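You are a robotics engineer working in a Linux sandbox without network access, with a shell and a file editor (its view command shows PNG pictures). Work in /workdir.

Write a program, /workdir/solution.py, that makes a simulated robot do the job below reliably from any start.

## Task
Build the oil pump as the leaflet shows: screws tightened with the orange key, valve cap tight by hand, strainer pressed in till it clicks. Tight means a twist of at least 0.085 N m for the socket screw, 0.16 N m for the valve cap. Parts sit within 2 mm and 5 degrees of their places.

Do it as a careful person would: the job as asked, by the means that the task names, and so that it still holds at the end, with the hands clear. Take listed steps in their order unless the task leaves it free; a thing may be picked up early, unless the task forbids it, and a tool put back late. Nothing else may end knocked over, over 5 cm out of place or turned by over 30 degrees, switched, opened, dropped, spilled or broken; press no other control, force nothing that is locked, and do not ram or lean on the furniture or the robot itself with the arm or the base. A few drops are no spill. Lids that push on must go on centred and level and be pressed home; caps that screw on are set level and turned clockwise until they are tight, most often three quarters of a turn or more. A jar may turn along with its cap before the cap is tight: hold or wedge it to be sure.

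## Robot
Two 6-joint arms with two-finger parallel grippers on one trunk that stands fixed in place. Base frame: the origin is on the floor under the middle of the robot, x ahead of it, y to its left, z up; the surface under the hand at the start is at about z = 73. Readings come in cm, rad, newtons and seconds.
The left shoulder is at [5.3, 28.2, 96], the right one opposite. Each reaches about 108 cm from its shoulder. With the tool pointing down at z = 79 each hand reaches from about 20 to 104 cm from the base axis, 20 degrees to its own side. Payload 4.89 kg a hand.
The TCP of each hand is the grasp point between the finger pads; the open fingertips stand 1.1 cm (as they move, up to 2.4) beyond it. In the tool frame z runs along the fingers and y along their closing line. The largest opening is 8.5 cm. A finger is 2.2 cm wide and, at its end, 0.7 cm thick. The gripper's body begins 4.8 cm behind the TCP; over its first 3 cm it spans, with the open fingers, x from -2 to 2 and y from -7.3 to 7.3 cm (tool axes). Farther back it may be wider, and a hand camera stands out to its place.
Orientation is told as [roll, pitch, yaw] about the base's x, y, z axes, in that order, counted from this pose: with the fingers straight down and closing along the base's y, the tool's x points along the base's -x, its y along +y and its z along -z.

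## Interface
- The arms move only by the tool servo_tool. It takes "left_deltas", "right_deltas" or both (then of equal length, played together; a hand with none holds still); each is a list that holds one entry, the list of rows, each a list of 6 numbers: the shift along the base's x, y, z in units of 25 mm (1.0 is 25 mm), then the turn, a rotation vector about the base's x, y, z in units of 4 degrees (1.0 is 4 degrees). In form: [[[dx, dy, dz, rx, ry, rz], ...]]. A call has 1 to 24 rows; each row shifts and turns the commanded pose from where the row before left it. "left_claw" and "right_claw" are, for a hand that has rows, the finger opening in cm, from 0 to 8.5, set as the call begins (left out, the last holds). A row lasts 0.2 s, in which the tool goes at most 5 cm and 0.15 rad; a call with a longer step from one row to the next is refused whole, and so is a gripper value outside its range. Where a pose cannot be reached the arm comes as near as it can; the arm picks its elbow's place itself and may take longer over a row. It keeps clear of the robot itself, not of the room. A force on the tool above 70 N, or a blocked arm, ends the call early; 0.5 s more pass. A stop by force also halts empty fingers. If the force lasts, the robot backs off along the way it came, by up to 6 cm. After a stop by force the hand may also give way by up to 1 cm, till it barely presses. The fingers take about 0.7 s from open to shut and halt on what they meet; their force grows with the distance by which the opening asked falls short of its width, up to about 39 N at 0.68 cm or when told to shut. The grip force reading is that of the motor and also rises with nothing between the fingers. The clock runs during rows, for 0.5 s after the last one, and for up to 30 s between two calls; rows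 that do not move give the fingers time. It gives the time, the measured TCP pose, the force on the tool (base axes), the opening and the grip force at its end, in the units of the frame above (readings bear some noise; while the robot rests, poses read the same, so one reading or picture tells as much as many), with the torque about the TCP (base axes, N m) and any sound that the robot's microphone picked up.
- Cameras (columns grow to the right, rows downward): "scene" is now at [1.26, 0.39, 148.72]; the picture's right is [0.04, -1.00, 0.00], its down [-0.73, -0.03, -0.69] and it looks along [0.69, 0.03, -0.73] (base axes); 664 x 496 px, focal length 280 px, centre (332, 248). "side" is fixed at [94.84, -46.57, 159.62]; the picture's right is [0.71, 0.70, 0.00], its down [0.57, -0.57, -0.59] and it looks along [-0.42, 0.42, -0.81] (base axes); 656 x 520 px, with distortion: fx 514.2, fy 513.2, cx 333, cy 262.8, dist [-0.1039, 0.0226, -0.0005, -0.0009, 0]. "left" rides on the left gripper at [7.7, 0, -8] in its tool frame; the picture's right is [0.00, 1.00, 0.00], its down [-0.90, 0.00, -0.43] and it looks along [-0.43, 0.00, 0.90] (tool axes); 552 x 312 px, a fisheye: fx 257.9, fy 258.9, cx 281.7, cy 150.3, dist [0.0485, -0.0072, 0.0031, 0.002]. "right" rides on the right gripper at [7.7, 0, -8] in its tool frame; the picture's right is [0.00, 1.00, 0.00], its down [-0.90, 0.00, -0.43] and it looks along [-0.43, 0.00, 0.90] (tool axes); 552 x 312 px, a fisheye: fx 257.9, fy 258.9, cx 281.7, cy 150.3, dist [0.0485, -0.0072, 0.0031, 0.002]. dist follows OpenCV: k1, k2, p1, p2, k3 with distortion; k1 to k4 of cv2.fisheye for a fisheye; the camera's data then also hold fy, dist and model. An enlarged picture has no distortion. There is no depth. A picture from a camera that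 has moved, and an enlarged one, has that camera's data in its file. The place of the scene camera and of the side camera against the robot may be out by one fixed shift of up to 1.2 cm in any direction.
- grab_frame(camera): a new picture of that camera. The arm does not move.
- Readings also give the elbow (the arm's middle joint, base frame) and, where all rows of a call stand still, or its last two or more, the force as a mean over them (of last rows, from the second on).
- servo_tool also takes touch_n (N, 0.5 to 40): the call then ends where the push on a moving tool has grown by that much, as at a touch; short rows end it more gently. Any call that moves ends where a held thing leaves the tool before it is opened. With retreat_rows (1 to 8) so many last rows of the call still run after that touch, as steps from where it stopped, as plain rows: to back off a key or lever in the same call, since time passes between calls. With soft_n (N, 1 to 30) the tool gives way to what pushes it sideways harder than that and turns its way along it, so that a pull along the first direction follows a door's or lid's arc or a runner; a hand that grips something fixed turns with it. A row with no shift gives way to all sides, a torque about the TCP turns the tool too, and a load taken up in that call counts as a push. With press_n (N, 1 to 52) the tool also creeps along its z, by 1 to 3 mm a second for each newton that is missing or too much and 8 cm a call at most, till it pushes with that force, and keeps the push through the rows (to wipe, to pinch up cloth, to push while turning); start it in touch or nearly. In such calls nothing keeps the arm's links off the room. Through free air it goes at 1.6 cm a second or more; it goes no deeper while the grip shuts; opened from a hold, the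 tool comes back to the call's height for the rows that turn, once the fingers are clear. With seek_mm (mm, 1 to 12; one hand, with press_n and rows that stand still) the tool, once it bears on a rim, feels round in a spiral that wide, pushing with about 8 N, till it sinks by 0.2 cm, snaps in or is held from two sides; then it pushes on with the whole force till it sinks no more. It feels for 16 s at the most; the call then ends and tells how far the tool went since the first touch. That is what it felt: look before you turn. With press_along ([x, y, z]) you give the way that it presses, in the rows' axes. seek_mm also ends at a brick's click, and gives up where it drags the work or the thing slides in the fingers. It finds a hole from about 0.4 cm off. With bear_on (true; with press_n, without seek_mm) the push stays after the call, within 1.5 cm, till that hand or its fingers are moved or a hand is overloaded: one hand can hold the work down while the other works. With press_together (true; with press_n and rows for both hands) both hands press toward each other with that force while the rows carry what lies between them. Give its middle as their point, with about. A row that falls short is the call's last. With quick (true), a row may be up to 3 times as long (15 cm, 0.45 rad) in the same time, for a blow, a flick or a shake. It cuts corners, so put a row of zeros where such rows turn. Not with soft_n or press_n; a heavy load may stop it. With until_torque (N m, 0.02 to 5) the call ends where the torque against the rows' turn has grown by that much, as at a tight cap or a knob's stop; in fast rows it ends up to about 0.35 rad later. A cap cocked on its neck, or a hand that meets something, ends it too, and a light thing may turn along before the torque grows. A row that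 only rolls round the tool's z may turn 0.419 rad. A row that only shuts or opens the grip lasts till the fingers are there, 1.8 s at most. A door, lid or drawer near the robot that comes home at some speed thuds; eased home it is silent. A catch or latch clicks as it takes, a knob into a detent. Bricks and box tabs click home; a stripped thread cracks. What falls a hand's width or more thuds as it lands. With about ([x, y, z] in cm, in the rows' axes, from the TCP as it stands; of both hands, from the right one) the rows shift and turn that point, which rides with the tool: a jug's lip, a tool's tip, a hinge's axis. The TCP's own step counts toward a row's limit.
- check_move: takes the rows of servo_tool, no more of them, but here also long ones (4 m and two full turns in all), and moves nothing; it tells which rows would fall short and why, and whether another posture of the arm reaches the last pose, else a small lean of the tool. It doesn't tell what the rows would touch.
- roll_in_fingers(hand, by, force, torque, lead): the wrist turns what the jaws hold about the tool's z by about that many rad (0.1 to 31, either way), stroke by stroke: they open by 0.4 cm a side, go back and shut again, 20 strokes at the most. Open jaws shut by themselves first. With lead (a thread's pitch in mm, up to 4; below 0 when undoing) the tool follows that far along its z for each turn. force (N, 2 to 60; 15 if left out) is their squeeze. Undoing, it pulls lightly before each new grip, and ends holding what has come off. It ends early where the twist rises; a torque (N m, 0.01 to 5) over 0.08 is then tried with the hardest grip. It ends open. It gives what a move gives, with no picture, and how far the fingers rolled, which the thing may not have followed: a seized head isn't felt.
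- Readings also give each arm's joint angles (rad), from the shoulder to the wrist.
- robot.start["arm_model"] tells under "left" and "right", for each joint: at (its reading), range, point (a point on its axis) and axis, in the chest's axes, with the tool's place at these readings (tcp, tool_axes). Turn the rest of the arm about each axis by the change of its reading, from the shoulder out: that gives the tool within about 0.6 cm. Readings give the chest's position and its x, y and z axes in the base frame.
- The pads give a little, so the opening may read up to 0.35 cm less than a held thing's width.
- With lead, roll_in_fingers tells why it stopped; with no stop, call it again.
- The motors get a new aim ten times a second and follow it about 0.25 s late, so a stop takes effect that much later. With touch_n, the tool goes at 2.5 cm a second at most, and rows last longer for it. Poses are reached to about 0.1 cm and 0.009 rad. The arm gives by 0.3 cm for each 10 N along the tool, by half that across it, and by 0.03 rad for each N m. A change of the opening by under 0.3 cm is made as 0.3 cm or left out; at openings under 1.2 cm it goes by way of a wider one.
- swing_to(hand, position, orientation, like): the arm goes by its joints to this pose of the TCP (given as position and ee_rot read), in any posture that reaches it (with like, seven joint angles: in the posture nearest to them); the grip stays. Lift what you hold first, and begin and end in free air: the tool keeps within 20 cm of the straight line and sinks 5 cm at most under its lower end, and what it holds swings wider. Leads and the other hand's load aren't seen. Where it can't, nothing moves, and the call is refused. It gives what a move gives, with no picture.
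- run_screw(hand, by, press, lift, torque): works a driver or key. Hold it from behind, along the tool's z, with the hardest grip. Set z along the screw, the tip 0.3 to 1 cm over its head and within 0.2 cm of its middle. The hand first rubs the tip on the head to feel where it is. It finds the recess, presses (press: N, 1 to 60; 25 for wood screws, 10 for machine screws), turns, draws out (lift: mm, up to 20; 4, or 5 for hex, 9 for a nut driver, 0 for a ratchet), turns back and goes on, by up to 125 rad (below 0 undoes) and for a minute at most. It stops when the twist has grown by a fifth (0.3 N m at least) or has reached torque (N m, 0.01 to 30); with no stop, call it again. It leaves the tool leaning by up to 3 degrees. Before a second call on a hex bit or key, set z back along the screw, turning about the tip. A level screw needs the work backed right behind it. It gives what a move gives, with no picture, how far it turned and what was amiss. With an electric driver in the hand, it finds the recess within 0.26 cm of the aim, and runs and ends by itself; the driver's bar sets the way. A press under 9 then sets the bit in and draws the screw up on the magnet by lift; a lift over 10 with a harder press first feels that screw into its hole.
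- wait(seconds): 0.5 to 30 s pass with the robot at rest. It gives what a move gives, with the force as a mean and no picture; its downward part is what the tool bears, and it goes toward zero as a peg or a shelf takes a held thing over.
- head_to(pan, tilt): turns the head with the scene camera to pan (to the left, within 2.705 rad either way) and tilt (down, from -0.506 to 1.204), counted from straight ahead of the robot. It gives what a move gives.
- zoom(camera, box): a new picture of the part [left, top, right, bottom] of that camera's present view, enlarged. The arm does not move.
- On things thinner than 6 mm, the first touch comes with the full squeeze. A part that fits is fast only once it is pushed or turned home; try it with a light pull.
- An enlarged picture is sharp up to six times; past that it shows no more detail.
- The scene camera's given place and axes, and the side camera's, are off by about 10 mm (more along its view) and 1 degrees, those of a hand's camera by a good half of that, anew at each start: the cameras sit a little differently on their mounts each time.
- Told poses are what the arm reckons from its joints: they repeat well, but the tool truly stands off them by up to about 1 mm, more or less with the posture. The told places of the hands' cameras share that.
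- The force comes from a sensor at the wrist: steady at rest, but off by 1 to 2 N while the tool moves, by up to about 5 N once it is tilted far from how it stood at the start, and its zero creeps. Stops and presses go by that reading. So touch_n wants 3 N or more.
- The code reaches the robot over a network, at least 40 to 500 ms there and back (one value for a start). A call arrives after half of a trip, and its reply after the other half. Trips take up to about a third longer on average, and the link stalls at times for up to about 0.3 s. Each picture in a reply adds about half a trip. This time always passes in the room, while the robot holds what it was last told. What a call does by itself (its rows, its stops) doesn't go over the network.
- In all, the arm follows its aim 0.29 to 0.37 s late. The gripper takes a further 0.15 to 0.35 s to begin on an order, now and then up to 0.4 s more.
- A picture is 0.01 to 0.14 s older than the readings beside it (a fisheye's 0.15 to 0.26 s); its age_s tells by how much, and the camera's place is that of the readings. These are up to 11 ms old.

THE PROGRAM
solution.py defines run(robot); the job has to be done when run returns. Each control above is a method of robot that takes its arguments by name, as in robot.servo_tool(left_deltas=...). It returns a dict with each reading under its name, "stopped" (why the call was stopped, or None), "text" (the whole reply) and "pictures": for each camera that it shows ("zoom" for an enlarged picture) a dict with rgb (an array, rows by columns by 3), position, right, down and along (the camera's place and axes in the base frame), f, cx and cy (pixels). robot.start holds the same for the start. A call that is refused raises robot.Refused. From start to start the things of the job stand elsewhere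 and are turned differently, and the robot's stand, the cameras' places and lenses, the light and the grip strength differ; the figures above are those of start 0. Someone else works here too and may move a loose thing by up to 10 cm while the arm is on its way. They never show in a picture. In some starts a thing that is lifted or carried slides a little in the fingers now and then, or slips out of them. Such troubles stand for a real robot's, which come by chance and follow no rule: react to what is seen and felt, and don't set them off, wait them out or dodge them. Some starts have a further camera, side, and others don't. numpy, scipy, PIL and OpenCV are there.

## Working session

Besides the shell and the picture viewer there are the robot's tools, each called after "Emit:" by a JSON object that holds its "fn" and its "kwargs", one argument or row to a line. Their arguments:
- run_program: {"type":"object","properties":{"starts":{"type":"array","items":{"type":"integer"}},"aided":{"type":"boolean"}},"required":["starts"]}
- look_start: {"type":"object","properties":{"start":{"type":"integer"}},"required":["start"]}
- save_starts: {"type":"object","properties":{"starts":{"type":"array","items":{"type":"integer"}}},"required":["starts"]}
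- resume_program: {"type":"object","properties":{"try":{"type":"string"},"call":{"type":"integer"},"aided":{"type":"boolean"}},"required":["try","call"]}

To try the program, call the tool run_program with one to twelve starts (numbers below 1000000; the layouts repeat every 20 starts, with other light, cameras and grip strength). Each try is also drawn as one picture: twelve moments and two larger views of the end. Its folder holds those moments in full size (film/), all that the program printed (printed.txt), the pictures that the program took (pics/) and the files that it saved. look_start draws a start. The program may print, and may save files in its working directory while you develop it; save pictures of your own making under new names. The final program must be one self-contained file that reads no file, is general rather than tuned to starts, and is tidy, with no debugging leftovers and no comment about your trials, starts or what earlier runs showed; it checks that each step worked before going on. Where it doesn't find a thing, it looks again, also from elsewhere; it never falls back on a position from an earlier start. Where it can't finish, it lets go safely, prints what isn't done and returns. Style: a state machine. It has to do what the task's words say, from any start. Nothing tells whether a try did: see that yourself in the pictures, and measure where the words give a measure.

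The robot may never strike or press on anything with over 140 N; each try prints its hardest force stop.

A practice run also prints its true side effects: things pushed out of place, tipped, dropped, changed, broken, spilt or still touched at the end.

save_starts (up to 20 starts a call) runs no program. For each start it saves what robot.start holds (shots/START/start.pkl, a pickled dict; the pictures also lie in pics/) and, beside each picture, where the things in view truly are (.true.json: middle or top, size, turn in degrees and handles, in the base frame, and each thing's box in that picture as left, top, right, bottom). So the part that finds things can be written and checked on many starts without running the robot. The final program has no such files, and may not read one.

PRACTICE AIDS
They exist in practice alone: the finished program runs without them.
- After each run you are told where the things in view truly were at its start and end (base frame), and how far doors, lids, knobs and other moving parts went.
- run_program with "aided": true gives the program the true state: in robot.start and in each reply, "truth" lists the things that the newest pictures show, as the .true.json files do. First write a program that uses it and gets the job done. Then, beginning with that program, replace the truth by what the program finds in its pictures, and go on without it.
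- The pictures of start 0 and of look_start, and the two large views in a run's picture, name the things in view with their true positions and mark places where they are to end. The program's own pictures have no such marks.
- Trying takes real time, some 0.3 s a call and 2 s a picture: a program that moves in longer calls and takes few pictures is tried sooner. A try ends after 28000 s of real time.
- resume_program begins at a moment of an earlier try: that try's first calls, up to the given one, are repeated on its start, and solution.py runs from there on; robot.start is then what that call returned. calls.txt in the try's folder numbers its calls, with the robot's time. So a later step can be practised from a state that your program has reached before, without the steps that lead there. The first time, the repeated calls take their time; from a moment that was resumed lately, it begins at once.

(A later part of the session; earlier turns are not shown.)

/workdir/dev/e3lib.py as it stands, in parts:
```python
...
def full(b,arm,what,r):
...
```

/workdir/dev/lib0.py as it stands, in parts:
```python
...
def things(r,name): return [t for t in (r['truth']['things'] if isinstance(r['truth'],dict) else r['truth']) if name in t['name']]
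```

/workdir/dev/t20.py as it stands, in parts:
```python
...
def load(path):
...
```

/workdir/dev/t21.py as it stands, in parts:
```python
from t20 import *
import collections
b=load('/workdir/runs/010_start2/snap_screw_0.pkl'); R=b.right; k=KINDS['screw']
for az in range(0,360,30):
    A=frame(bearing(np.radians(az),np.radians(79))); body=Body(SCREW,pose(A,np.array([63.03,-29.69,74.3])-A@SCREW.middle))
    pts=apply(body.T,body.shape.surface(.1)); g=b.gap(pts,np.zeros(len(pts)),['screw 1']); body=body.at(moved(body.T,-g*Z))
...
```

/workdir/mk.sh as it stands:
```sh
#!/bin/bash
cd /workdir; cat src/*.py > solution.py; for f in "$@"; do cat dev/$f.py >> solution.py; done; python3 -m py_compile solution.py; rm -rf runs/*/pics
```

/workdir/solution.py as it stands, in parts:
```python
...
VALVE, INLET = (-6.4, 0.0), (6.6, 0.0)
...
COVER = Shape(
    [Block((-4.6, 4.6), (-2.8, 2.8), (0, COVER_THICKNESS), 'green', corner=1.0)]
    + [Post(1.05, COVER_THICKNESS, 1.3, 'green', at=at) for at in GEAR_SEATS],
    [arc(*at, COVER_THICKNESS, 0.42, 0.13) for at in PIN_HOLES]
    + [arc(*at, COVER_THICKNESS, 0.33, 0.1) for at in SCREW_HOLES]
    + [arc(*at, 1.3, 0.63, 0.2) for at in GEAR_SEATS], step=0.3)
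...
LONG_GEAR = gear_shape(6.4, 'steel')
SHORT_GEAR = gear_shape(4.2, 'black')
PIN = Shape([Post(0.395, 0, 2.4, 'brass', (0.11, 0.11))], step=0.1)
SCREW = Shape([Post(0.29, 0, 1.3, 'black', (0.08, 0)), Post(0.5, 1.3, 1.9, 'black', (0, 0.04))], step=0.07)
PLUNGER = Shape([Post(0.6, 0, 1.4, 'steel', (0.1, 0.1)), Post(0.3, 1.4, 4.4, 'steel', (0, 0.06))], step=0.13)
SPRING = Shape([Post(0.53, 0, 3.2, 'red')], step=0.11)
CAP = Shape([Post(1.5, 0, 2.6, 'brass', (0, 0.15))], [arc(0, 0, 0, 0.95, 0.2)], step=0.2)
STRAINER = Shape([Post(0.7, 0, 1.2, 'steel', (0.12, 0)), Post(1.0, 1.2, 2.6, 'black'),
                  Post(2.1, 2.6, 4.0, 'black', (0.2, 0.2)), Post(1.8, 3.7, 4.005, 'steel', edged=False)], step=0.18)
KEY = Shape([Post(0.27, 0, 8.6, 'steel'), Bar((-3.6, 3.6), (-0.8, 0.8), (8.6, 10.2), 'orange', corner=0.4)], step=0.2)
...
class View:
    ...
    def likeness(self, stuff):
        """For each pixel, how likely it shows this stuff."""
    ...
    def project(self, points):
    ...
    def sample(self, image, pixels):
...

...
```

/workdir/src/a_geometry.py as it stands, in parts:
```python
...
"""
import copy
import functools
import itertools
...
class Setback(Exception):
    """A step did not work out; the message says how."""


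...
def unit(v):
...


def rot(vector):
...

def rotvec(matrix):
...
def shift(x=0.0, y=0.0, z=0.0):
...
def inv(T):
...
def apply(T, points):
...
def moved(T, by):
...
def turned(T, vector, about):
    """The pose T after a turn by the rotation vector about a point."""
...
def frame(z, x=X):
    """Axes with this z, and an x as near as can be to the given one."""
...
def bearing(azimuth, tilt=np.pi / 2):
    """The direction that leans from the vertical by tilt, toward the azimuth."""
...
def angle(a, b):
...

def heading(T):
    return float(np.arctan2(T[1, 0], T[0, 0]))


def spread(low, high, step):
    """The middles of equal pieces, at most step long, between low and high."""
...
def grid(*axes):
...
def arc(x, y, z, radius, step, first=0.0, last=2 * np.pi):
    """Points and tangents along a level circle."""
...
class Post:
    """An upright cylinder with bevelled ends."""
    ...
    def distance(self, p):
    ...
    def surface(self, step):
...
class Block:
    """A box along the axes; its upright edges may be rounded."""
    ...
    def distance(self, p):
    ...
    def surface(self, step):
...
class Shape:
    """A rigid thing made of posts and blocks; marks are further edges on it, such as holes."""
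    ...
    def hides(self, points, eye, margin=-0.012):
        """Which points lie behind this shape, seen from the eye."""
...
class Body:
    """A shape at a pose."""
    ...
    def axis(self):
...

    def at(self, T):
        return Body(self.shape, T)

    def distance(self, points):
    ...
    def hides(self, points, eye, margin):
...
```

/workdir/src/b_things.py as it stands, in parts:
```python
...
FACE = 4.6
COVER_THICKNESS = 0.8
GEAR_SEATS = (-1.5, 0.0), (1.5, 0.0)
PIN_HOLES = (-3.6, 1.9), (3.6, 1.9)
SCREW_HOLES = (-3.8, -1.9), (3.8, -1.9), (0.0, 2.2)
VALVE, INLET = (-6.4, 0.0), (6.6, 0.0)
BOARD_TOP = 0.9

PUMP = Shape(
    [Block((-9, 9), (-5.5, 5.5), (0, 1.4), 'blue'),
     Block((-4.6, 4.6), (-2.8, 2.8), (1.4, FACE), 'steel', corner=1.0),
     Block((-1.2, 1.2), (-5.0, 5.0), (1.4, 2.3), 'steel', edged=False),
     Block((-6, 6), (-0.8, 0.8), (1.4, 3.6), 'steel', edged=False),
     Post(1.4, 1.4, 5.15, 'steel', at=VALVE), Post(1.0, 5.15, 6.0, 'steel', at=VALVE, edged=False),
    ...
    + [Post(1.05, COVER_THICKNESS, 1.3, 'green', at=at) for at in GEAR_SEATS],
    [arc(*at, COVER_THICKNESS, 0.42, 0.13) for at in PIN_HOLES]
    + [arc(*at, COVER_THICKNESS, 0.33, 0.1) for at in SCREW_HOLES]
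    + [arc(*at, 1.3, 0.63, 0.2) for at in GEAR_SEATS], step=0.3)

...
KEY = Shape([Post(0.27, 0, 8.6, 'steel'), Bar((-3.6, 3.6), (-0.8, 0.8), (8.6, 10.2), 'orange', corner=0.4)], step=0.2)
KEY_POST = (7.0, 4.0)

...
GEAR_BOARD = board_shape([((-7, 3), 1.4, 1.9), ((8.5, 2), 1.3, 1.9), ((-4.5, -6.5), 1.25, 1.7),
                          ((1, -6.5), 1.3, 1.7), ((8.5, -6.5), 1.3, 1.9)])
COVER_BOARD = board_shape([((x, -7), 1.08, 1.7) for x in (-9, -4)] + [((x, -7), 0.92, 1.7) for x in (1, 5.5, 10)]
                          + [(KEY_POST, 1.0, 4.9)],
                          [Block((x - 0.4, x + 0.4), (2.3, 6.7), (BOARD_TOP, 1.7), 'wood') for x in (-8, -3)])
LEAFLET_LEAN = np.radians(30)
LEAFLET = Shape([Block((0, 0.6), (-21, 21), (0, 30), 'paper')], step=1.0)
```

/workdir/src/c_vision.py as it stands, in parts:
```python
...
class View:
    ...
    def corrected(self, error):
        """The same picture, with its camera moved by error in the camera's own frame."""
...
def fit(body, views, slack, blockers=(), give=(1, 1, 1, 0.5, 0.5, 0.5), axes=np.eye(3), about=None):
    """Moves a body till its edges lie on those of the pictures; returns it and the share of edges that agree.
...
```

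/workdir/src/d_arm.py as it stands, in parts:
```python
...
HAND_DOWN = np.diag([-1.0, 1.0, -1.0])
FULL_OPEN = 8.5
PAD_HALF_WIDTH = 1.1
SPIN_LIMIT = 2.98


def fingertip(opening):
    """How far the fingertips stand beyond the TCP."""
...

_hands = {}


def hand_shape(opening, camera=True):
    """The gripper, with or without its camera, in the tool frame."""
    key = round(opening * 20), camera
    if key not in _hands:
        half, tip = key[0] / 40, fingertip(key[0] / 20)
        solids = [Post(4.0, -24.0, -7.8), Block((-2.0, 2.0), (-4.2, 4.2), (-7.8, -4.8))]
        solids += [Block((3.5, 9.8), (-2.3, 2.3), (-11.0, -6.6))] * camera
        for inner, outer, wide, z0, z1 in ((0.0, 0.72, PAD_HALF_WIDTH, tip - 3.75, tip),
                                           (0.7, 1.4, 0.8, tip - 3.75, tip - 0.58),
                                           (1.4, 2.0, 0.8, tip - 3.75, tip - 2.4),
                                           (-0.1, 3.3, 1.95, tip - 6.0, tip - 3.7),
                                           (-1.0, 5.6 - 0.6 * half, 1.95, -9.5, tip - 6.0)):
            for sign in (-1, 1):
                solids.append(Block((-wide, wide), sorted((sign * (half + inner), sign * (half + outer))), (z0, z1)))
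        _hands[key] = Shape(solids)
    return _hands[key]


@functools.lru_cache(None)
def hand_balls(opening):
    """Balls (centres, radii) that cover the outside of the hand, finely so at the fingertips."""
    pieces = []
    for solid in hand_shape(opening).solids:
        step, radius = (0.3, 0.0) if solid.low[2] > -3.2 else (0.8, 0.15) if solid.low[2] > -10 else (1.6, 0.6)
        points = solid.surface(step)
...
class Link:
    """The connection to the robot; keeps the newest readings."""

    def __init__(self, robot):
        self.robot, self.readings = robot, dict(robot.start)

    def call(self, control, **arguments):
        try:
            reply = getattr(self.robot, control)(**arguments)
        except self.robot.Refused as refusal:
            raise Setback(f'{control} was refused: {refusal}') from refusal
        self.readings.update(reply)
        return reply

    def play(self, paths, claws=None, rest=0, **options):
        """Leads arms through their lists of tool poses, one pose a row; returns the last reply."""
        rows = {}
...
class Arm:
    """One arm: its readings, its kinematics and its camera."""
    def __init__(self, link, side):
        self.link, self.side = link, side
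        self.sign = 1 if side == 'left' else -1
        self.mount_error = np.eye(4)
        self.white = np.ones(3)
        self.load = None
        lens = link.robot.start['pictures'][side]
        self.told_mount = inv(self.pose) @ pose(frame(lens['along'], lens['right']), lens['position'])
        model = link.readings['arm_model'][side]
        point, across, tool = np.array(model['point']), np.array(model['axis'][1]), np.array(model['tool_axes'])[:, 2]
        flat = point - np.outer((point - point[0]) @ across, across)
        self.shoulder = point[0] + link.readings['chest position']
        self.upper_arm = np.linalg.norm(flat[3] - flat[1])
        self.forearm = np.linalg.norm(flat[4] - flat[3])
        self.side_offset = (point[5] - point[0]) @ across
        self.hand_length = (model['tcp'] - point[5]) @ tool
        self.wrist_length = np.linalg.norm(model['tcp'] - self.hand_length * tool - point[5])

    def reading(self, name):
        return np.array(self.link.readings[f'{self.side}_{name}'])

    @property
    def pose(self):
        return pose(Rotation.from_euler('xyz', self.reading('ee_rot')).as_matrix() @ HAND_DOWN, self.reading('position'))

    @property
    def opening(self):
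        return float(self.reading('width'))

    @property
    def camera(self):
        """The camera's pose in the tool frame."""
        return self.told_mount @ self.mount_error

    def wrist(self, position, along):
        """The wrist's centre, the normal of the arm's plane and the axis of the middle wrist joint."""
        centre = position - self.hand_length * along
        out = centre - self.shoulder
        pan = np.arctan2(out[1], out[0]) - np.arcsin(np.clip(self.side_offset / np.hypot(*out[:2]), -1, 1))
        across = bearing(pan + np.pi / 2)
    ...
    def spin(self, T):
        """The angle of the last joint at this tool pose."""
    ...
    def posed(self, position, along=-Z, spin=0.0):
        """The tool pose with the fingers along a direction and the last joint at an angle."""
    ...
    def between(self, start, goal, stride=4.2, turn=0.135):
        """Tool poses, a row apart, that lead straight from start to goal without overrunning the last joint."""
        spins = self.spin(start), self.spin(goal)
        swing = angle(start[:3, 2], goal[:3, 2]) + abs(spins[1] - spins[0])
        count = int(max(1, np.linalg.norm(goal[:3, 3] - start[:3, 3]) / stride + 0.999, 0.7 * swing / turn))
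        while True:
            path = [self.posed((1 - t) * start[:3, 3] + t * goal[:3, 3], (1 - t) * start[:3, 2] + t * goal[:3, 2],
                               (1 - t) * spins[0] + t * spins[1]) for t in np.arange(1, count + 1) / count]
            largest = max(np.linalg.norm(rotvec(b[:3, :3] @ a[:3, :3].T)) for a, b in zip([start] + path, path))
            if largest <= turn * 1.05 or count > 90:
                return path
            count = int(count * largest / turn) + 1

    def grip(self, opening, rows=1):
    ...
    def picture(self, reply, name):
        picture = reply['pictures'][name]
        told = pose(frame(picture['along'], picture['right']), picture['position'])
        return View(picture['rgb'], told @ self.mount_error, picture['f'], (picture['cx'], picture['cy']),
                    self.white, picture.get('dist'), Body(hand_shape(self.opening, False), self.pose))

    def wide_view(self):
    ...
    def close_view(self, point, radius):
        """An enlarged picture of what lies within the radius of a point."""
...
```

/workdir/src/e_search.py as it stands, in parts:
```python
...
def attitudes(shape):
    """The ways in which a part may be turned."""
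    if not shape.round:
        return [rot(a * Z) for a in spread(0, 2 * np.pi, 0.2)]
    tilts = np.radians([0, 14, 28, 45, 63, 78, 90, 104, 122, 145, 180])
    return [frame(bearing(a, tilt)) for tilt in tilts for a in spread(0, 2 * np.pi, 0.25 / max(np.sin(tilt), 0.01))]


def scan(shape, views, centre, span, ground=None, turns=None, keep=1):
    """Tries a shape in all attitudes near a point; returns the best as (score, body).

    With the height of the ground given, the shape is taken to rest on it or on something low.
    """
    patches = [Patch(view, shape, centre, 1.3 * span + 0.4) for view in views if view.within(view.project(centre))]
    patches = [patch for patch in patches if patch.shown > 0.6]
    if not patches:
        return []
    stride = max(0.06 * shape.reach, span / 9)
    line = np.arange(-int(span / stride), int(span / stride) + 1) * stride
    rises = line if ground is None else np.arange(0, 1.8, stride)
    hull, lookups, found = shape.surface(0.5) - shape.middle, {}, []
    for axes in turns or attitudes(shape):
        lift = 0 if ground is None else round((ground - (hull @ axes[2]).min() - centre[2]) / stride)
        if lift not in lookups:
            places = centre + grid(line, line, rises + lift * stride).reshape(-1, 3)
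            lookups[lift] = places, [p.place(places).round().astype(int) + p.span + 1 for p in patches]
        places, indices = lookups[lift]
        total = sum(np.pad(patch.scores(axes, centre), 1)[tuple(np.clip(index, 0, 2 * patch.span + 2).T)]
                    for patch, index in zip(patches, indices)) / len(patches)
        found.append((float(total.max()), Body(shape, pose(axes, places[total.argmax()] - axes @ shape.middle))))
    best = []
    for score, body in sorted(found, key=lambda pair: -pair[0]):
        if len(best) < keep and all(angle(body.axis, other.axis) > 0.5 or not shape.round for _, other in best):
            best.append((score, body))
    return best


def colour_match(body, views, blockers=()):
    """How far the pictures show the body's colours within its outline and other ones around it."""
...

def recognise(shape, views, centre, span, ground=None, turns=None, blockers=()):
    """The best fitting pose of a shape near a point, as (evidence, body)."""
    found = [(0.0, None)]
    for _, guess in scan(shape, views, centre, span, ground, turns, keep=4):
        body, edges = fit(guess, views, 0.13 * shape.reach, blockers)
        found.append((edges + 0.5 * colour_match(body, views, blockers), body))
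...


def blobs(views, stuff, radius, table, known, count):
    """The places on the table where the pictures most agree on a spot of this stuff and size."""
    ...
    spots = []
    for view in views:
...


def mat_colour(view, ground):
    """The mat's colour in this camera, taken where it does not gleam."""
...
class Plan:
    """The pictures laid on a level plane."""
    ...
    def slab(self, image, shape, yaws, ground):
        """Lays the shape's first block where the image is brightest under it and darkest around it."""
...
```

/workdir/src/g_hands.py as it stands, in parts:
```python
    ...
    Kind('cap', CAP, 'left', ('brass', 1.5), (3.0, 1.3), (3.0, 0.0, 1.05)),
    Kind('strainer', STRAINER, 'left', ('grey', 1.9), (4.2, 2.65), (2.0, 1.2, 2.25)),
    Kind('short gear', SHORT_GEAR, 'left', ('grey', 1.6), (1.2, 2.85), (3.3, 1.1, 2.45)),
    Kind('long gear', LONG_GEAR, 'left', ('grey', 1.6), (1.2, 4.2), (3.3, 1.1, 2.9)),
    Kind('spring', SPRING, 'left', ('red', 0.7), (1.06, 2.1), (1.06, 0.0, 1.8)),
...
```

```bash
cd /workdir && cp -r src src_old && python3 - <<'E'
import re
def sub(path,a,b,n=1):
    s=open(path).read(); assert s.count(a)>=1,(path,a); open(path,'w').write(s.replace(a,b) if n==0 else s.replace(a,b,n))
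A='src/a_geometry.py'
sub(A,"import copy\nimport functools","import collections\nimport copy\nimport enum\nimport functools")
sub(A,'''def heading(T):''','''def turn_between(a, b):
    """The angle by which two poses are turned against each other."""
    return float(np.arccos(np.clip((np.sum(a[:3, :3] * b[:3, :3]) - 1) / 2, -1, 1)))


def halfway(a, b):
    step = inv(a) @ b
    return a @ pose(rot(rotvec(step[:3, :3]) / 2), step[:3, 3] / 2)


def heading(T):''')
sub(A,'''    def at(self, T):
        return Body(self.shape, T)
''','''    @property
    def bottom(self):
        return float(apply(self.T, self.shape.surface(0.2))[:, 2].min())

    def at(self, T):
        return Body(self.shape, T)
''')
B='src/b_things.py'
sub(B,'''    [arc(*at, COVER_THICKNESS, 0.42, 0.13) for at in PIN_HOLES]
    + [arc(*at, COVER_THICKNESS, 0.33, 0.1) for at in SCREW_HOLES]
    + [arc(*at, 1.3, 0.63, 0.2) for at in GEAR_SEATS], step=0.3)''','''    [arc(*at, z, 0.42, 0.13) for at in PIN_HOLES for z in (0, COVER_THICKNESS)]
    + [arc(*at, z, 0.33, 0.1) for at in SCREW_HOLES for z in (0, COVER_THICKNESS)]
    + [arc(*at, z, 0.63, 0.2) for at in GEAR_SEATS for z in (0, 1.3)], step=0.3)''')
sub(B,"KEY_POST = (7.0, 4.0)","KEY_POST = Shape([Post(1.0, BOARD_TOP, 4.9, 'wood')], [arc(0, 0, 4.9, 0.375, 0.1)], step=0.2)\nKEY_POST_ON_BOARD = shift(7.0, 4.0)")
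sub(B,''' + [((x, -7), 0.92, 1.7) for x in (1, 5.5, 10)]
                          + [(KEY_POST, 1.0, 4.9)],''',''' + [((x, -7), 0.92, 1.7) for x in (1, 5.5, 10)],''')
sub(B,"BOARD_TOP = 0.9\n","PLATE_TOP = 1.4\nBOARD_TOP = 0.9\n")
sub(B,"(-5.5, 5.5), (0, 1.4), 'blue')","(-5.5, 5.5), (0, PLATE_TOP), 'blue')")
D='src/d_arm.py'
sub(D,'''_hands = {}


def hand_shape(opening, camera=True):
    """The gripper, with or without its camera, in the tool frame."""
    key = round(opening * 20), camera
    if key not in _hands:
        half, tip = key[0] / 40, fingertip(key[0] / 20)
        solids = [Post(4.0, -24.0, -7.8), Block((-2.0, 2.0), (-4.2, 4.2), (-7.8, -4.8))]
        solids += [Block((3.5, 9.8), (-2.3, 2.3), (-11.0, -6.6))] * camera
        for inner, outer, wide, z0, z1 in ((0.0, 0.72, PAD_HALF_WIDTH, tip - 3.75, tip),
                                           (0.7, 1.4, 0.8, tip - 3.75, tip - 0.58),
                                           (1.4, 2.0, 0.8, tip - 3.75, tip - 2.4),
                                           (-0.1, 3.3, 1.95, tip - 6.0, tip - 3.7),
                                           (-1.0, 5.6 - 0.6 * half, 1.95, -9.5, tip - 6.0)):
            for sign in (-1, 1):
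                solids.append(Block((-wide, wide), sorted((sign * (half + inner), sign * (half + outer))), (z0, z1)))
        _hands[key] = Shape(solids)
    return _hands[key]
''','''def hand_shape(opening, camera=True):
    """The gripper, with or without its camera, in the tool frame."""
    half, tip = opening / 2, fingertip(opening)
    solids = [Post(4.0, -24.0, -7.8), Block((-2.0, 2.0), (-4.2, 4.2), (-7.8, -4.8))]
    solids += [Block((3.5, 9.8), (-2.3, 2.3), (-11.0, -6.6))] * camera
    for inner, outer, wide, z0, z1 in ((0.0, 0.72, PAD_HALF_WIDTH, tip - 3.75, tip),
                                       (0.7, 1.4, 0.8, tip - 3.75, tip - 0.58),
                                       (1.4, 2.0, 0.8, tip - 3.75, tip - 2.4),
                                       (-0.1, 3.3, 1.95, tip - 6.0, tip - 3.7),
                                       (-1.0, 5.6 - 0.6 * half, 1.95, -9.5, tip - 6.0)):
        for sign in (-1, 1):
            solids.append(Block((-wide, wide), sorted((sign * (half + inner), sign * (half + outer))), (z0, z1)))
    return Shape(solids)


@functools.lru_cache(None)
def finger_ends(opening):
    """A few points on the outer edges of the fingertips."""
    pads = grid(np.linspace(-1, 1, 6) * PAD_HALF_WIDTH, (0, 0.72), [0])
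    sides = grid((-PAD_HALF_WIDTH, PAD_HALF_WIDTH), (0, 0.72), (-0.5, -1.0))
    backs = grid(np.linspace(-0.8, 0.8, 4), [1.4], [-0.58])
    points = np.concatenate([p.reshape(-1, 3) for p in (pads, sides, backs)]) + (0, opening / 2, fingertip(opening))
    return np.concatenate([points, points * (1, -1, 1)])
''')
sub(D,'''    """The connection to the robot; keeps the newest readings."""

    def __init__(self, robot):
        self.robot, self.readings = robot, dict(robot.start)
''','''    """The connection to the robot; keeps the newest readings and counts the clicks heard."""

    def __init__(self, robot):
        self.robot, self.readings, self.clicks = robot, dict(robot.start), 0
''')
sub(D,'''        self.readings.update(reply)
''','''        self.readings.update(reply)
        sounds = reply['text'].partition('heard:')[2].partition('\\n')[0]
        self.clicks += 'snap' in sounds or 'click' in sounds
''')
sub(D,'''    @property
    def camera(self):''','''    @property
    def held(self):
        """The load, where it is in the room."""
        return self.load.at(self.pose @ self.load.T)

    @property
    def fingers(self):
        return Body(hand_shape(self.opening, False), self.pose)

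    @property
    def camera(self):''')
sub(D,"picture.get('dist'), Body(hand_shape(self.opening, False), self.pose))","picture.get('dist'), self.fingers)")
sub(D,"largest = max(np.linalg.norm(rotvec(b[:3, :3] @ a[:3, :3].T)) for a, b in zip([start] + path, path))","largest = max(map(turn_between, [start] + path, path))")
S='src/e_search.py'
sub(S,"        return [rot(a * Z) for a in spread(0, 2 * np.pi, 0.2)]","        return [rot(a * Z) @ rot(tilt * X) for tilt in (0, np.pi / 2, np.pi) for a in spread(0, 2 * np.pi, 0.2)]")
sub(S,'''        if len(best) < keep and all(angle(body.axis, other.axis) > 0.5 or not shape.round for _, other in best):''','''        if len(best) < keep and all((angle(body.axis, other.axis) if shape.round else turn_between(body.T, other.T)) > 0.5
                                    for _, other in best):''')
sub(S,'''def scan(shape, views, centre, span, ground=None, turns=None, keep=1):
    """Tries a shape in all attitudes near a point; returns the best as (score, body).

    With the height of the ground given, the shape is taken to rest on it or on something low.
    """''','''def scan(shape, views, centre, span, ground, keep=4):
    """Tries a shape in all attitudes near a point, on the ground or on something low; returns the best bodies."""''')
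sub(S,"    rises = line if ground is None else np.arange(0, 1.8, stride)\n","    rises = np.arange(0, 1.8, stride)\n")
sub(S,"for axes in turns or attitudes(shape):\n        lift = 0 if ground is None else round(","for axes in attitudes(shape):\n        lift = round(")
sub(S,'''    for score, body in sorted(found, key=lambda pair: -pair[0]):''','''    for _, body in sorted(found, key=lambda pair: -pair[0]):''')
sub(S,"for _, other in best):\n            best.append((score, body))","for other in best):\n            best.append(body)")
s=open(S).read(); a=s.index("def recognise("); z=s.index("def blobs(")
s=s[:a]+'''def best_fit(guesses, views, slack, blockers=(), **freedom):
    """Fits each guess; returns the evidence of edges and colours for the best one, and that body."""
    found = [(0.0, None)]
    for guess in guesses:
        body, edges = fit(guess, views, slack, blockers, **freedom)
        found.append((edges + 0.5 * colour_match(body, views, blockers), body))
    return max(found, key=lambda pair: pair[0])


def recognise(shape, views, centre, span, ground, blockers=()):
    """The best fitting pose of a shape near a point, as (evidence, body)."""
    return best_fit(scan(shape, views, centre, span, ground), views, 0.13 * shape.reach, blockers)


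'''+s[z:]
open(S,'w').write(s)
E
cat > src/f_bench.py <<'E'


# --------------------------------------------------------------------- bench

TABLE_TOP = 73.0
CRUISE = TABLE_TOP + 9.0


def tilted(yaw=0.0, pitch=0.0, roll=0.0):
    """Tool axes turned so from straight down; a pitch above zero points the fingers back at the robot."""
    return rot(yaw * Z) @ rot(pitch * Y) @ rot(roll * X) @ HAND_DOWN


def raised(body):
    """A board or the pump without the plate that it stands on."""
    return Body(Shape(body.shape.solids[1:]), body.T)


class Bench:
    """Knows what stands where, and gets the arms and their cameras round it."""

    def __init__(self, robot):
        self.link = Link(robot)
        self.left, self.right = self.arms = Arm(self.link, 'left'), Arm(self.link, 'right')
        self.things = {}
        self.fitted = {}

    def other(self, arm):
        return self.right if arm is self.left else self.left

    def arms_for(self, point):
        """Both arms, the one on the point's side first."""
        return self.arms if point[1] > 0 else self.arms[::-1]

    @property
    def middle(self):
        """The place on the table midway between the boards."""
        return (self.things['gear board'].T[:3, 3] + self.things['cover board'].T[:3, 3]) / 2

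    def place(self, name, body):
        """Notes where a thing is; the pump takes its fitted parts along."""
        self.things[name] = body
        if name == 'pump':
            self.things.update({part: local.at(body.T @ local.T) for part, local in self.fitted.items()})

    def around(self, point, within, without=()):
        return [body for name, body in self.things.items() if name not in without and body.distance(point) < within]

    # ---- keeping clear

    def clearance(self, points, without=(), limit=3.0):
        """How far each point is from the things on the bench, counted up to the limit."""
        flat = points.reshape(-1, 3)
        room, centre = np.full(len(flat), limit), flat.mean(0)
        for body in self.around(centre, np.linalg.norm(flat - centre, axis=1).max() + limit, without):
            local = apply(inv(body.T), flat)
            near = ((local > body.shape.low - limit) & (local < body.shape.high + limit)).all(1)
            room[near] = np.minimum(room[near], body.shape.distance(local[near]))
        return room.reshape(points.shape[:-1])

    def room(self, arm, T, opening=None, without=(), loaded=True, alone=False):
        """The least room, up to 3 cm, that the arm with what it holds has at a tool pose."""
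        links = arm.links(T)
        if links is None:
            return -np.inf
        points, radii = hand_balls(round(arm.opening if opening is None else opening, 1))
        room = min(3.0, (self.clearance(apply(T, points), without, 3.6) - radii).min(),
                   (self.clearance(links[0], without, 9.0) - links[1]).min())
        if loaded and arm.load:
            room = min(room, self.clearance(apply(T @ arm.load.T, arm.load.shape.surface(0.5)), without).min())
        return room if alone else min(room, self.room_between(arm, T, self.other(arm).pose, opening))

    def room_between(self, arm, T, other_T, opening=None):
        """The least room between the two arms at these tool poses."""
        other, opening = self.other(arm), round(arm.opening if opening is None else opening, 1)
        hands = Body(hand_shape(opening), T), Body(hand_shape(other.opening), other_T)
        links, gaps = (arm.links(T), other.links(other_T)), [3.0]
        for balls, hand in zip(links, hands[::-1]):
            if balls:
                gaps.append((hand.distance(balls[0]) - balls[1]).min())
        if all(links):
            (mine, my_radii), (others, other_radii) = links
            gaps.append((np.linalg.norm(mine[:, None] - others, axis=2) - my_radii[:, None] - other_radii).min())
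        if np.linalg.norm(T[:3, 3] - other_T[:3, 3]) < 35:
            points, radii = hand_balls(opening)
            gaps.append((hands[1].distance(apply(T, points)) - radii).min())
        return float(min(gaps))

    # ---- moving

    def lowest(self, arm, T):
        """The height of the lowest point of the hand and its load at a tool pose."""
        hand = apply(T, hand_balls(round(arm.opening, 1))[0])[:, 2].min()
        return min(hand, arm.load.at(T @ arm.load.T).bottom) if arm.load else hand

    def route(self, arm, start, goal, low=False):
        """A clear path from one tool pose to another, or None; unless low, it passes over all the parts."""
        ends = [self.room(arm, T) for T in (start, goal)]
        if ends[1] < 0:
            return None
        ends[0] = max(ends[0], -3.0)
        low = low or np.linalg.norm((goal - start)[:2, 3]) < 2.5 and turn_between(start, goal) < 0.5
        floors = [T[2, 3] + max(CRUISE - self.lowest(arm, T), 0) for T in (start, goal)]

        def over(T, height):
            return [moved(T, (height - T[2, 3]) * Z)] * bool(height - T[2, 3] > 0.4)

        ways = [[]] * bool(low) + [over(start, floors[0]) + over(goal, floors[1])]
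        ways += [over(start, max(floors) + rise) + over(goal, max(floors) + rise) for rise in (0, 4, 9, 16)]
        for height in (96, 106):
            front = arm.posed((42, (start[1, 3] + goal[1, 3]) / 2, height))
            ways += [over(start, floors[0] + rise) + [front] + over(goal, floors[1] + rise) for rise in (0, 6)]

        def needed(T):
            """Little room will do only straight above a tight end."""
            offsets = T[:3, 3] - start[:3, 3], T[:3, 3] - goal[:3, 3]
            return min(1.2, *(min(0.7 * room, room) - 0.08 + 0.3 * np.hypot(*off[:2]) + 0.3 * max(abs(off[2]) - 7, 0)
                              for off, room in zip(offsets, ends)))

        for way in ways:
            legs = list(itertools.pairwise([start, *way, goal]))
            if all(self.room(arm, T) > needed(T) for a, b in legs for T in arm.between(a, b, 1.5)):
                return [T for a, b in legs for T in arm.between(a, b) + [b]]
        return None

    def travel(self, arm, goal, opening=None, low=False):
        """Takes the arm through free air to a tool pose."""
        if opening is not None and abs(opening - arm.opening) > 0.25:
            arm.grip(opening)
        start = arm.pose
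        if abs(arm.spin(start)) > SPIN_LIMIT - 0.03:
            self.follow(arm, arm.between(start, arm.posed(start[:3, 3], start[:3, 2], 0.94 * arm.spin(start))))
        path = self.route(arm, arm.pose, goal, low)
        if path is None:
            raise Setback(f'the {arm.side} arm finds no clear way')
        self.follow(arm, path)

    def follow(self, arm, path):
        stopped = self.link.play({arm: path})['stopped']
        if stopped:
            raise Setback(f'the {arm.side} arm was stopped: {stopped}')
        if np.linalg.norm(arm.pose[:3, 3] - path[-1][:3, 3]) > 0.6:
            raise Setback(f'the {arm.side} arm fell short')

    def creep(self, arm, goal, touch, stride=0.5):
        """Moves straight and slowly to a tool pose or till the tool meets something; returns how far it falls short."""
        short = np.inf
        for _ in range(3):
            stopped = self.link.play({arm: arm.between(arm.pose, goal, stride, 0.04)}, touch_n=touch)['stopped']
            before, short = short, float(np.linalg.norm(arm.pose[:3, 3] - goal[:3, 3]))
            if arm.load and arm.opening < 0.15:
                raise Setback(f'the load has slipped from the {arm.side} hand')
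            if not stopped or short < 0.12 or short > before - 0.1:
                break
        return short

    def rest(self, arm):
        """Sends the arm out of the way."""
        home = arm.posed((40, 30 * arm.sign - 4, 102))
        if np.linalg.norm(arm.pose[:3, 3] - home[:3, 3]) > 2:
            self.travel(arm, home)

    # ---- looking

    def station(self, arm, eye, axes):
        """The tool pose, with these axes, that puts the arm's camera at the eye."""
        return pose(axes, eye - axes @ arm.camera[:3, 3])

    def facing(self, arm, target, distance, axes):
        """The tool pose, with these axes, from which the camera sees the target clear of the fingers."""
        return self.station(arm, target - distance * axes @ arm.camera[:3, :3] @ unit((0, -0.2, 1)), axes)

    def close_looks(self, arm, body, radius):
        """Pictures of a body from three sides, or none if the arm cannot get there."""
        target, points = body.middle, apply(body.T, body.shape.surface(0.6))
        blockers = [other for other in self.around(target, 20) if other.distance(target) > 0.3]
        options = []
        for yaw, pitch, roll in ((0, 0, 0), (0, -0.3, 0), (0, 0, 0.35), (0, -0.3, 0.35), (0.9, 0, 0), (-0.9, 0, 0),
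                                 (0, 0.35, 0), (0, -0.6, 0), (0, 0, -0.35)):
            axes = tilted(yaw, pitch, roll)
            for far, (back, aside) in itertools.product(
                    (21, 26), ((0.1, 0), (0.55, 0.3), (0.55, -0.3), (0.15, 0.4), (0.15, -0.4))):
                eye = target + far * axes @ unit((back, aside, -1))
                T = self.station(arm, eye, axes)
                if self.room(arm, T, FULL_OPEN, alone=True) > 1.5:
                    hidden = np.mean(np.any([other.hides(points, eye, -0.02) for other in blockers], 0))
                    options.append((T, unit(eye - target), far / 30 + 2 * hidden + 0.3 * (abs(yaw) + abs(pitch) + abs(roll))))
            if len(options) > 13:
                break
        if len(options) < 3:
            return []

        def worth(trio):
            a, b, c = (way for _, way, _ in trio)
            return 3 * min(angle(a, b), angle(b, c), angle(a, c), 0.5) - sum(cost for _, _, cost in trio)

        views = []
        self.rest(self.other(arm))
        for T, _, _ in max(itertools.combinations(options, 3), key=worth):
            self.travel(arm, T, FULL_OPEN)
            views.append(arm.close_view(target, radius))
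        return views

    def survey(self, arm, centre):
        """Whole and enlarged pictures of about 50 by 50 cm of the table, from two places."""
        wide, close = [], []
        self.rest(self.other(arm))
        for back, inward, pitch in ((2, -3, 0.2), (18, 7, 0)):
            eye = np.array([centre[0] - back, centre[1] - inward * arm.sign, TABLE_TOP + 43])
            toward = np.array([np.sign(50 - eye[0]), -np.sign(eye[1]), 0])
            options = (self.station(arm, eye + step * toward, tilted(0, pitch)) for step in range(0, 30, 3))
            T = next((T for T in options if self.room(arm, T, FULL_OPEN) > 2), None)
            if T is not None:
                self.travel(arm, T, FULL_OPEN)
                wide.append(arm.wide_view())
                for x, y in itertools.product((-11, 7), (-12, 12)):
                    close.append(arm.close_view(np.array([centre[0] + x, centre[1] + y, TABLE_TOP]), 15))
        return wide, close

    # ---- getting to know the bench

    def overview(self, back):
        """A whole picture of the bench from each hand."""
        goals = {arm: pose(tilted(0, 0.2), (56 - back, 22 * arm.sign, 110 + back)) for arm in self.arms}
        self.link.play({arm: arm.between(arm.pose, goal) for arm, goal in goals.items()},
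                       dict.fromkeys(self.arms, FULL_OPEN), rest=1)
        views = [arm.wide_view() for arm in self.arms]
        for arm, view in zip(self.arms, views):
            arm.white = view.white = mat_colour(view, TABLE_TOP)
        return views

    def spot_pump(self, views):
        """The pump, roughly and perhaps the wrong way round, by its blue plate."""
        plan = Plan(views, TABLE_TOP + 1)
        score, pump = plan.slab(plan.share('blue'), PUMP, spread(0, np.pi, 0.06), TABLE_TOP)
        if score < 0.2:
            raise Setback('the pump is not in sight')
        return pump

    def chart(self, views):
        """Finds the boards, the table's edges and the leaflet in whole pictures."""
        plan = Plan(views, TABLE_TOP + 1)
        xs, ys = plan.places[:, 0, 0], plan.places[0, :, 1]
        wood = plan.share('wood')
        for name, shape, sign in (('gear board', GEAR_BOARD, 1), ('cover board', COVER_BOARD, -1)):
            side = sign * (ys - self.things['pump'].T[1, 3]) > 0
            score, self.things[name] = plan.slab(wood * side, shape, spread(-0.4, 0.4, 0.03) - np.pi / 2, TABLE_TOP)
            if score < 0.5:
                raise Setback(f'the {name} is not in sight')
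        self.things['post'] = Body(KEY_POST, self.things['cover board'].T @ KEY_POST_ON_BOARD)
        x, y, _ = self.middle

        plan = Plan(views, TABLE_TOP)
        mat = plan.share('mat')
        across = ys[ndimage.minimum_filter1d(mat[(xs > x - 30) & (xs < x - 16)].mean(0), 5) > 0.5]
        along = xs[ndimage.minimum_filter1d(mat[:, np.abs(ys - y) < 30].mean(1), 5) > 0.5]
        if not len(across) or not len(along) or across[-1] < y + 40:
            raise Setback('the edges of the table are not in sight')
        table = Block((min(along[0], x - 35), x + 38), (min(across[0], y - 55) - 1, across[-1] + 1), (TABLE_TOP - 4, TABLE_TOP))
        self.things['table'] = Body(Shape([table]), pose())
        self.things['wall'] = Body(Shape([Block((-50, 150), (across[-1] + 2, 150), (0, 250))]), pose())
        self.things['back wall'] = Body(Shape([Block((x + 38, 200), (-150, 150), (0, 250))]), pose())

        paper = plan.share('paper') * (xs > x + 10)[:, None] * (np.abs(ys - y) < 50) > 0.5
        paper = ndimage.binary_opening(ndimage.binary_closing(paper, np.ones((1, 9))), np.ones((2, 25)))
        foot = np.argmax(paper.sum(1) * plan.STEP > 25)
        if foot:
            run = np.convolve(paper[foot:foot + 4].any(0), np.ones(int(42 / plan.STEP)), 'same')
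            origin = xs[foot], ys[run == run.max()].mean(), TABLE_TOP
            self.things['leaflet'] = Body(LEAFLET, pose(rot(LEAFLET_LEAN * Y), origin))

    def refine_board(self, name, views):
        self.things[name], _ = fit(self.things[name], views, 0.8, give=(1, 1, 0.02, 1e-4, 1e-4, 0.05))
        self.things['post'] = Body(KEY_POST, self.things['cover board'].T @ KEY_POST_ON_BOARD)

    def calibrate(self, arm):
        """Finds how the arm's camera truly sits, and where the pump is; returns the camera's correction."""
        pump = self.things['pump']
        target, views = apply(pump.T, FACE * Z), []
        self.rest(self.other(arm))
        for yaw, pitch, roll, far in ((0, 0.1, 0, 25), (-1.1, 0, 0, 21), (0, -0.3, 0, 24), (1.1, 0, 0, 21),
                                      (0, 0.4, 0, 21), (0, 0, -0.35 * arm.sign, 22), (0, 0, 0.3 * arm.sign, 22)):
            options = (self.facing(arm, target, far + more, tilted(yaw, pitch, roll)) for more in (0, 3, 6))
            T = next((T for T in options if self.room(arm, T, FULL_OPEN) > 2.5), None)
            if T is not None:
                self.travel(arm, T, FULL_OPEN)
                views.append(arm.close_view(target, 9 if views else 11.5))
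        if len(views) < 5:
            raise Setback(f'the {arm.side} camera cannot get round the pump')
        found = []
        for half_turn in (0, np.pi):
            start = pump.at(pump.T @ pose(rot(half_turn * Z)))
            seen, _ = max((fit(start.at(moved(start.T, (x, y, 0))), views[:1], 0.7, give=(1, 1, 1, 0.01, 0.01, 0.1))
                           for x in (-1, 0, 1) for y in (-1, 0, 1)), key=lambda pair: pair[1])
            for share in (0, 0.5, 1):
                x, y = (seen.T + share * (start.T - seen.T))[:2, 3]
                guess = seen.at(pose(rot(heading(seen.T) * Z), (x, y, TABLE_TOP)))
                first = inv(views[0].T) @ guess.T @ inv(seen.T) @ views[0].T
                placed, error, _ = calibrate(guess, [view.corrected(first) for view in views], 1.0)
                placed, rest, agree = calibrate(placed, [view.corrected(first @ error) for view in views], 0.25)
                found.append((agree, placed, first @ error @ rest))
        agree, placed, error = max(found, key=lambda trio: trio[0])
        worst = min(fit(placed, [view.corrected(error)], 0.1, give=(1e-3,) * 6)[1] for view in views)
        if agree < 0.5 or worst < 0.3:
            raise Setback(f'the {arm.side} camera does not make out the pump')
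        self.place('pump', placed)
        arm.mount_error = arm.mount_error @ error
        return error

    def find_pump(self, arm):
        """Finds the pump anew after it has been moved."""
        self.rest(self.other(arm))
        self.travel(arm, pose(tilted(0, 0.2), (self.middle[0] - 14, self.middle[1] + 6 * arm.sign, 106)), FULL_OPEN)
        rough = self.spot_pump([arm.wide_view()])
        views = [arm.close_view(rough.middle, 13)]
        guesses = [rough.at(moved(rough.T, (x, y, 0)) @ pose(rot(turn * Z)))
                   for x, y, turn in itertools.product((-1, 0, 1), (-1, 0, 1), (0, np.pi))]
        found = [fit(guess, views, 0.7, [part.at(guess.T @ part.T) for part in self.fitted.values()],
                     give=(1, 1, 0.03, 1e-4, 1e-4, 0.1)) for guess in guesses]
        pump, agree = max(found, key=lambda pair: pair[1])
        if agree < 0.45:
            raise Setback('the pump cannot be made out')
        self.place('pump', pump)
E
```

```text
(no output)
```

```bash
cd /workdir && rm src/g_hands.py && python3 - <<'E'
s=open('src/e_search.py').read()
s=s.replace("for tilt in (0, np.pi / 2, np.pi) for a in spread(0, 2 * np.pi, 0.2)]","for tilt in np.radians([0, 30, 60, 90, 120, 180])\n                for a in spread(0, 2 * np.pi, 0.2)]")
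open('src/e_search.py','w').write(s)
E
cat > src/g_grips.py <<'E'


# --------------------------------------------------------------------- grips

class Kind:
    """A kind of part.

    count: how many there are. sure: the evidence from which it counts as seen.
    blob: the stuff and radius by which it shows from afar, and how far its middle may be from there.
    top: the width, and the height of the fingertips on it, for a grip along its axis.
    flank: the width, the lower and upper end of the stretch, and its distance from the axis, for a grip
    from the side that leaves the top to the other hand. twin: a turn after which it looks the same.
    """

    def __init__(self, name, shape, count, sure, blob, top, flank, twin=None):
        self.name, self.shape, self.count, self.sure = name, shape, count, sure
        self.blob, self.top, self.flank, self.twin = blob, top, flank, twin

    def twins(self, body):
        if self.twin is None:
            return [body]
        return [body, body.at(body.T @ turned(pose(), np.pi * self.twin, self.shape.middle))]


KINDS = {kind.name: kind for kind in (
    Kind('long gear', LONG_GEAR, 1, 0.62, ('grey', 1.6, 1.9), (1.2, 4.2), (3.4, 1.1, 2.9, 0)),
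    Kind('short gear', SHORT_GEAR, 1, 0.62, ('grey', 1.6, 1.6), (1.2, 2.85), (3.4, 1.1, 2.45, 0)),
    Kind('plunger', PLUNGER, 1, 0.62, ('steel', 0.6, 1.4), (0.6, 3.35), (1.2, 0.1, 1.8, 0)),
    Kind('spring', SPRING, 1, 0.95, ('red', 0.7, 1.1), (1.06, 2.1), (1.06, 0.0, 1.8, 0), twin=X),
    Kind('cap', CAP, 1, 0.72, ('brass', 1.5, 1.3), (3.0, 1.3), (3.0, 0.0, 1.05, 0)),
    Kind('strainer', STRAINER, 1, 0.66, ('grey', 1.9, 1.7), (4.2, 2.65), (2.0, 1.2, 2.25, 0)),
    Kind('cover', COVER, 1, 0.75, ('green', 3.2, 2.5), (5.6, 0.12), (5.6, 0.0, 1.0, 2.5)),
    Kind('pin', PIN, 2, 0.75, ('brass', 0.55, 0.85), (0.8, 1.5), (0.8, 0.1, 1.2, 0), twin=X),
    Kind('screw', SCREW, 3, 0.68, ('black', 0.55, 0.8), (1.0, 1.36), (0.58, 0.08, 1.1, 0)),
    Kind('key', KEY, 1, 0.75, ('orange', 1.5, 5.2), (1.6, 8.3), (0.54, 5.0, 7.7, 0), twin=Z))}
LOOKALIKES = {'long gear': 'short gear', 'short gear': 'long gear'}


class Style(enum.Enum):
    TOP = 'along its axis, fit for setting it in'
    FLANK = 'from the side, fit for handing it over'
    ROUGH = 'anyhow, fit only for laying it elsewhere'


class Grip(collections.namedtuple('Grip', 'style body G width opening worth')):
    """A way to take a body: G is the tool's pose in its frame, opening the width to come with."""

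    @property
    def T(self):
        return self.body.T @ self.G

    def flipped(self):
        return self._replace(G=self.G @ np.diag([-1.0, -1.0, 1.0, 1.0]))


def pinch(width, point, ahead, closing, depth=0.0, across=0.0):
    """The tool pose at which a point lies between the pads, so deep behind their ends and so far off their middle."""
    axes = np.column_stack([np.cross(closing, ahead), closing, ahead])
    return pose(axes, point - axes @ (across, 0, fingertip(width) - depth))


def sideways(slant, roll):
    """The ways ahead and of closing for a hand that comes at an upright axis from the side."""
    return -bearing(roll, np.pi - slant), bearing(roll - np.pi / 2)


def top_grips(kind, body):
    width, tips = kind.top
    if body.axis[2] > 0.4:
        spins = spread(0, np.pi, 0.17) if kind.shape.round else [np.pi / 2]
        asides = (0, -1.7, 1.7) if kind.shape is COVER else [0]
        for spin, aside, short in itertools.product(spins, asides, (0, 0.15, 0.3)):
            G = pinch(width, np.array([aside, 0, tips + short]), -Z, bearing(spin))
            yield G, width, -3 * short - 0.3 * abs(aside)


def flank_grips(kind, body):
    width, low, limit, aside = kind.flank
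    up = body.T[2, :3]
    rolls = (0, np.pi) if aside else np.arctan2(up[1], up[0]) + np.linspace(0, 2 * np.pi, 28, endpoint=False)
    for slant, depth in itertools.product(np.radians([90, 101, 112, 78, 62, 45]), (1.0, 0.6, 0.44, 0.32, 0.22)):
        height = limit - depth * (np.cos(slant) + np.sin(slant)) + min(0, (1.3 + depth) * np.cos(slant))
        G = pinch(width, np.array([aside, 0, height]), *sideways(slant, 0), depth, depth - PAD_HALF_WIDTH)
        line = apply(inv(G), grid([aside], [0], spread(low, limit, 0.05))[0, 0])
        held = 0.05 * np.sum((np.abs(line[:, 0]) < PAD_HALF_WIDTH - 0.05) & (line[:, 2] < fingertip(width) - 0.1))
        worth = min(held, 1) + 1.5 * min(depth, 0.3 + 0.2 * width) - 0.6 * abs(slant - np.pi / 2)
        for roll in rolls:
            rolled = pose(rot(roll * Z)) @ G
            lean = angle(rolled[:3, 2], -up)
            if held > 0.4 and lean < 1.15:
                yield rolled, width, worth - 0.3 * lean


def rough_grips(kind, body):
    up, length = body.T[2, :3], kind.shape.high[2]
    posts = [s for s in kind.shape.solids if isinstance(s, Post) and not s.at.any() and s.z1 - s.z0 > 0.5]
    for roll in np.arctan2(up[1], up[0]) + np.linspace(0, 2 * np.pi, 18, endpoint=False):
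        holds = [(2 * post.radius, np.clip(kind.shape.middle[2], post.z0 + 0.3, post.z1 - 0.3), *sideways(slant, roll))
                 for post in posts for slant in np.radians([90, 70, 110, 45, 135])]
        if kind.shape.round:
            holds.append((length, length / 2, -bearing(roll), Z))
        for (width, height, ahead, closing), depth, across in itertools.product(holds, (0.8, 0.45, 0.3, 0.2), (0, -0.5, 0.5, -0.85, 0.85)):
            lean = angle(ahead, -up)
            if lean < 0.95:
                yield pinch(width, height * Z, ahead, closing, depth, across), width, 2 * min(depth, 0.5) - 0.5 * abs(across) - 0.3 * lean


def ranked_grips(bench, arm, name, kind, style, clutter, tried):
    """The grips of one style for which the fingertips have room, the best first."""
    source = {Style.TOP: top_grips, Style.FLANK: flank_grips, Style.ROUGH: rough_grips}[style]
    grips = [Grip(style, body, G, width, width + play, worth - cost)
             for body in kind.twins(bench.things[name]) for G, width, worth in source(kind, body)
             for play, cost in ((1.2, 0), (0.6, 0.3))]

    def ends(opening, back=0.0):
        return np.array([apply(grip.T, finger_ends(round(opening(grip), 2)) - back * Z) for grip in grips])

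    def room(opening, back=0.0):
        return bench.clearance(ends(opening, back), [name], 1.0).min(1)

    for test in (lambda: room(lambda grip: grip.width) - 0.02,
                 lambda: room(lambda grip: grip.opening) - 0.02,
                 lambda: bench.things[name].distance(ends(lambda grip: grip.width + 0.25)).min(1)):
        grips = grips and list(itertools.compress(grips, test() > 0))
    if not grips:
        return []
    scores = (3 * np.minimum(room(lambda grip: grip.opening, 0.25), 0.3)
              + 1.5 * np.minimum(room(lambda grip: grip.opening, 0.6), 0.6))
    for index, grip in enumerate(grips):
        T = grip.T
        x, y, z = apply(inv(T), clutter).T
        caught = (np.abs(x) < PAD_HALF_WIDTH + 0.1) & (np.abs(y) < grip.opening / 2 + 0.8) & (z < fingertip(grip.width) + 0.25)
        repeats = sum(abs(T[:3, 1] @ other[:3, 1]) > 0.99 and T[:3, 2] @ other[:3, 2] > 0.99 for other in tried)
        scores[index] += grip.worth - min(0.1 * caught.sum(), 1.5) - 0.7 * repeats - 0.1 * abs(np.sin(arm.spin(T)))
    return [grips[index] for index in np.argsort(-scores)]


def feasible(bench, arm, name, grip, destination=None):
    """Whether the whole arm has room for a grip, and for bringing the part to its destination with it."""
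    def room(back, opening):
        return bench.room(arm, grip.T @ shift(z=-back), opening, [name], alone=True)

    points, radii = hand_balls(round(grip.width + 0.25, 1))
    return (room(0, grip.opening) > 0 and room(0, grip.width) > 0 and room(1.5, grip.opening) > 0.1
            and bench.room(arm, grip.T @ shift(z=-STANDOFF), grip.opening, alone=True) > 0.1
            and (grip.body.distance(apply(grip.T, points)) - radii).min() > -0.05
            and (destination is None or bench.room(arm, destination @ grip.G, grip.opening, alone=True) > -0.3))
E
cat > src/h_finder.py <<'E'


# ------------------------------------------------------------- finding parts

Sighting = collections.namedtuple('Sighting', 'name evidence views clutter')


def settled(body):
    """The body, set upright and on the surface under it where it is so within the error of the pictures."""
    if angle(body.axis, Z) * body.shape.reach < 0.11:
        body = body.at(turned(body.T, np.cross(body.axis, Z), body.middle))
    gap = min(body.bottom - TABLE_TOP - np.array([0, BOARD_TOP, PLATE_TOP]), key=lambda gap: abs(gap + 0.1))
    return body.at(moved(body.T, -gap * Z)) if -0.35 < gap < 0.15 else body


class Finder:
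    """Keeps track of the loose parts, and searches for those that are not where they were."""

    def __init__(self, bench):
        self.bench, self.loose, self.serial = bench, {}, itertools.count(1)
        self.last_places, self.decoys = {}, []

    def note(self, kind, body):
        name = f'{kind.name} {next(self.serial)}'
        self.loose[name], self.bench.things[name] = kind, body
        return name

    def forget(self, name):
        self.last_places[self.loose.pop(name)] = self.bench.things.pop(name).middle

    def known(self, kind):
        return [name for name, other in self.loose.items() if other is kind]

    def blockers(self, point, without=()):
        """What may hide a part at this point."""
        return self.bench.around(point, 15, [*without, 'table', 'gear board', 'cover board'])

    def vacant(self, body):
        return self.bench.clearance(body.middle[None])[0] > 0.12

    def spot(self, kind, views, on_pump=False):
        """What looks like this kind of part in enlarged pictures, as (evidence, body), the best first."""
        things = self.bench.things
        area = things['table'].shape.solids[0]
        known = [things[name] for name in [*self.loose, *self.bench.fitted, 'post', 'leaflet'] if name in things]
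        known += [raised(things[name]) for name in ('pump', 'gear board', 'cover board')]
        if on_pump:
            x, y, _ = things['pump'].middle
            area = Block((x - 9, x + 9), (y - 9, y + 9), (TABLE_TOP, TABLE_TOP + FACE))
            known = [body for body in known if body.shape.round]
        stuff, radius, span = kind.blob
        found = []
        for centre in blobs(views, stuff, radius, area, known, 5 if radius > 1 else 7 + 2 * kind.count):
            evidence, body = recognise(kind.shape, views, centre, span, area.high[2])
            if body and evidence > 0.65 * kind.sure and self.vacant(body):
                found.append((evidence, body))
            if sum(evidence > kind.sure + 0.25 for evidence, _ in found) >= kind.count:
                break
        return sorted(found, key=lambda pair: -pair[0])

    def take_stock(self, views, names):
        """Notes the parts of these kinds: the large ones first, and the clearest of those first."""
        for large in (True, False):
            kinds = [KINDS[name] for name in names if (KINDS[name].blob[1] > 1) == large]
            found = [(evidence - kind.sure, kind, body) for kind in kinds for evidence, body in self.spot(kind, views)]
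            for margin, kind, body in sorted(found, key=lambda trio: -trio[0]):
                if margin > -0.12 and len(self.known(kind)) < kind.count and self.vacant(body):
                    self.note(kind, settled(body))

    def clutter(self, body, views):
        """Points on the table round a body where something unknown lies, such as a lead."""
        line = np.arange(-4, 4, 0.15)
        points = grid(body.middle[0] + line, body.middle[1] + line, [TABLE_TOP + 0.25]).reshape(-1, 3)
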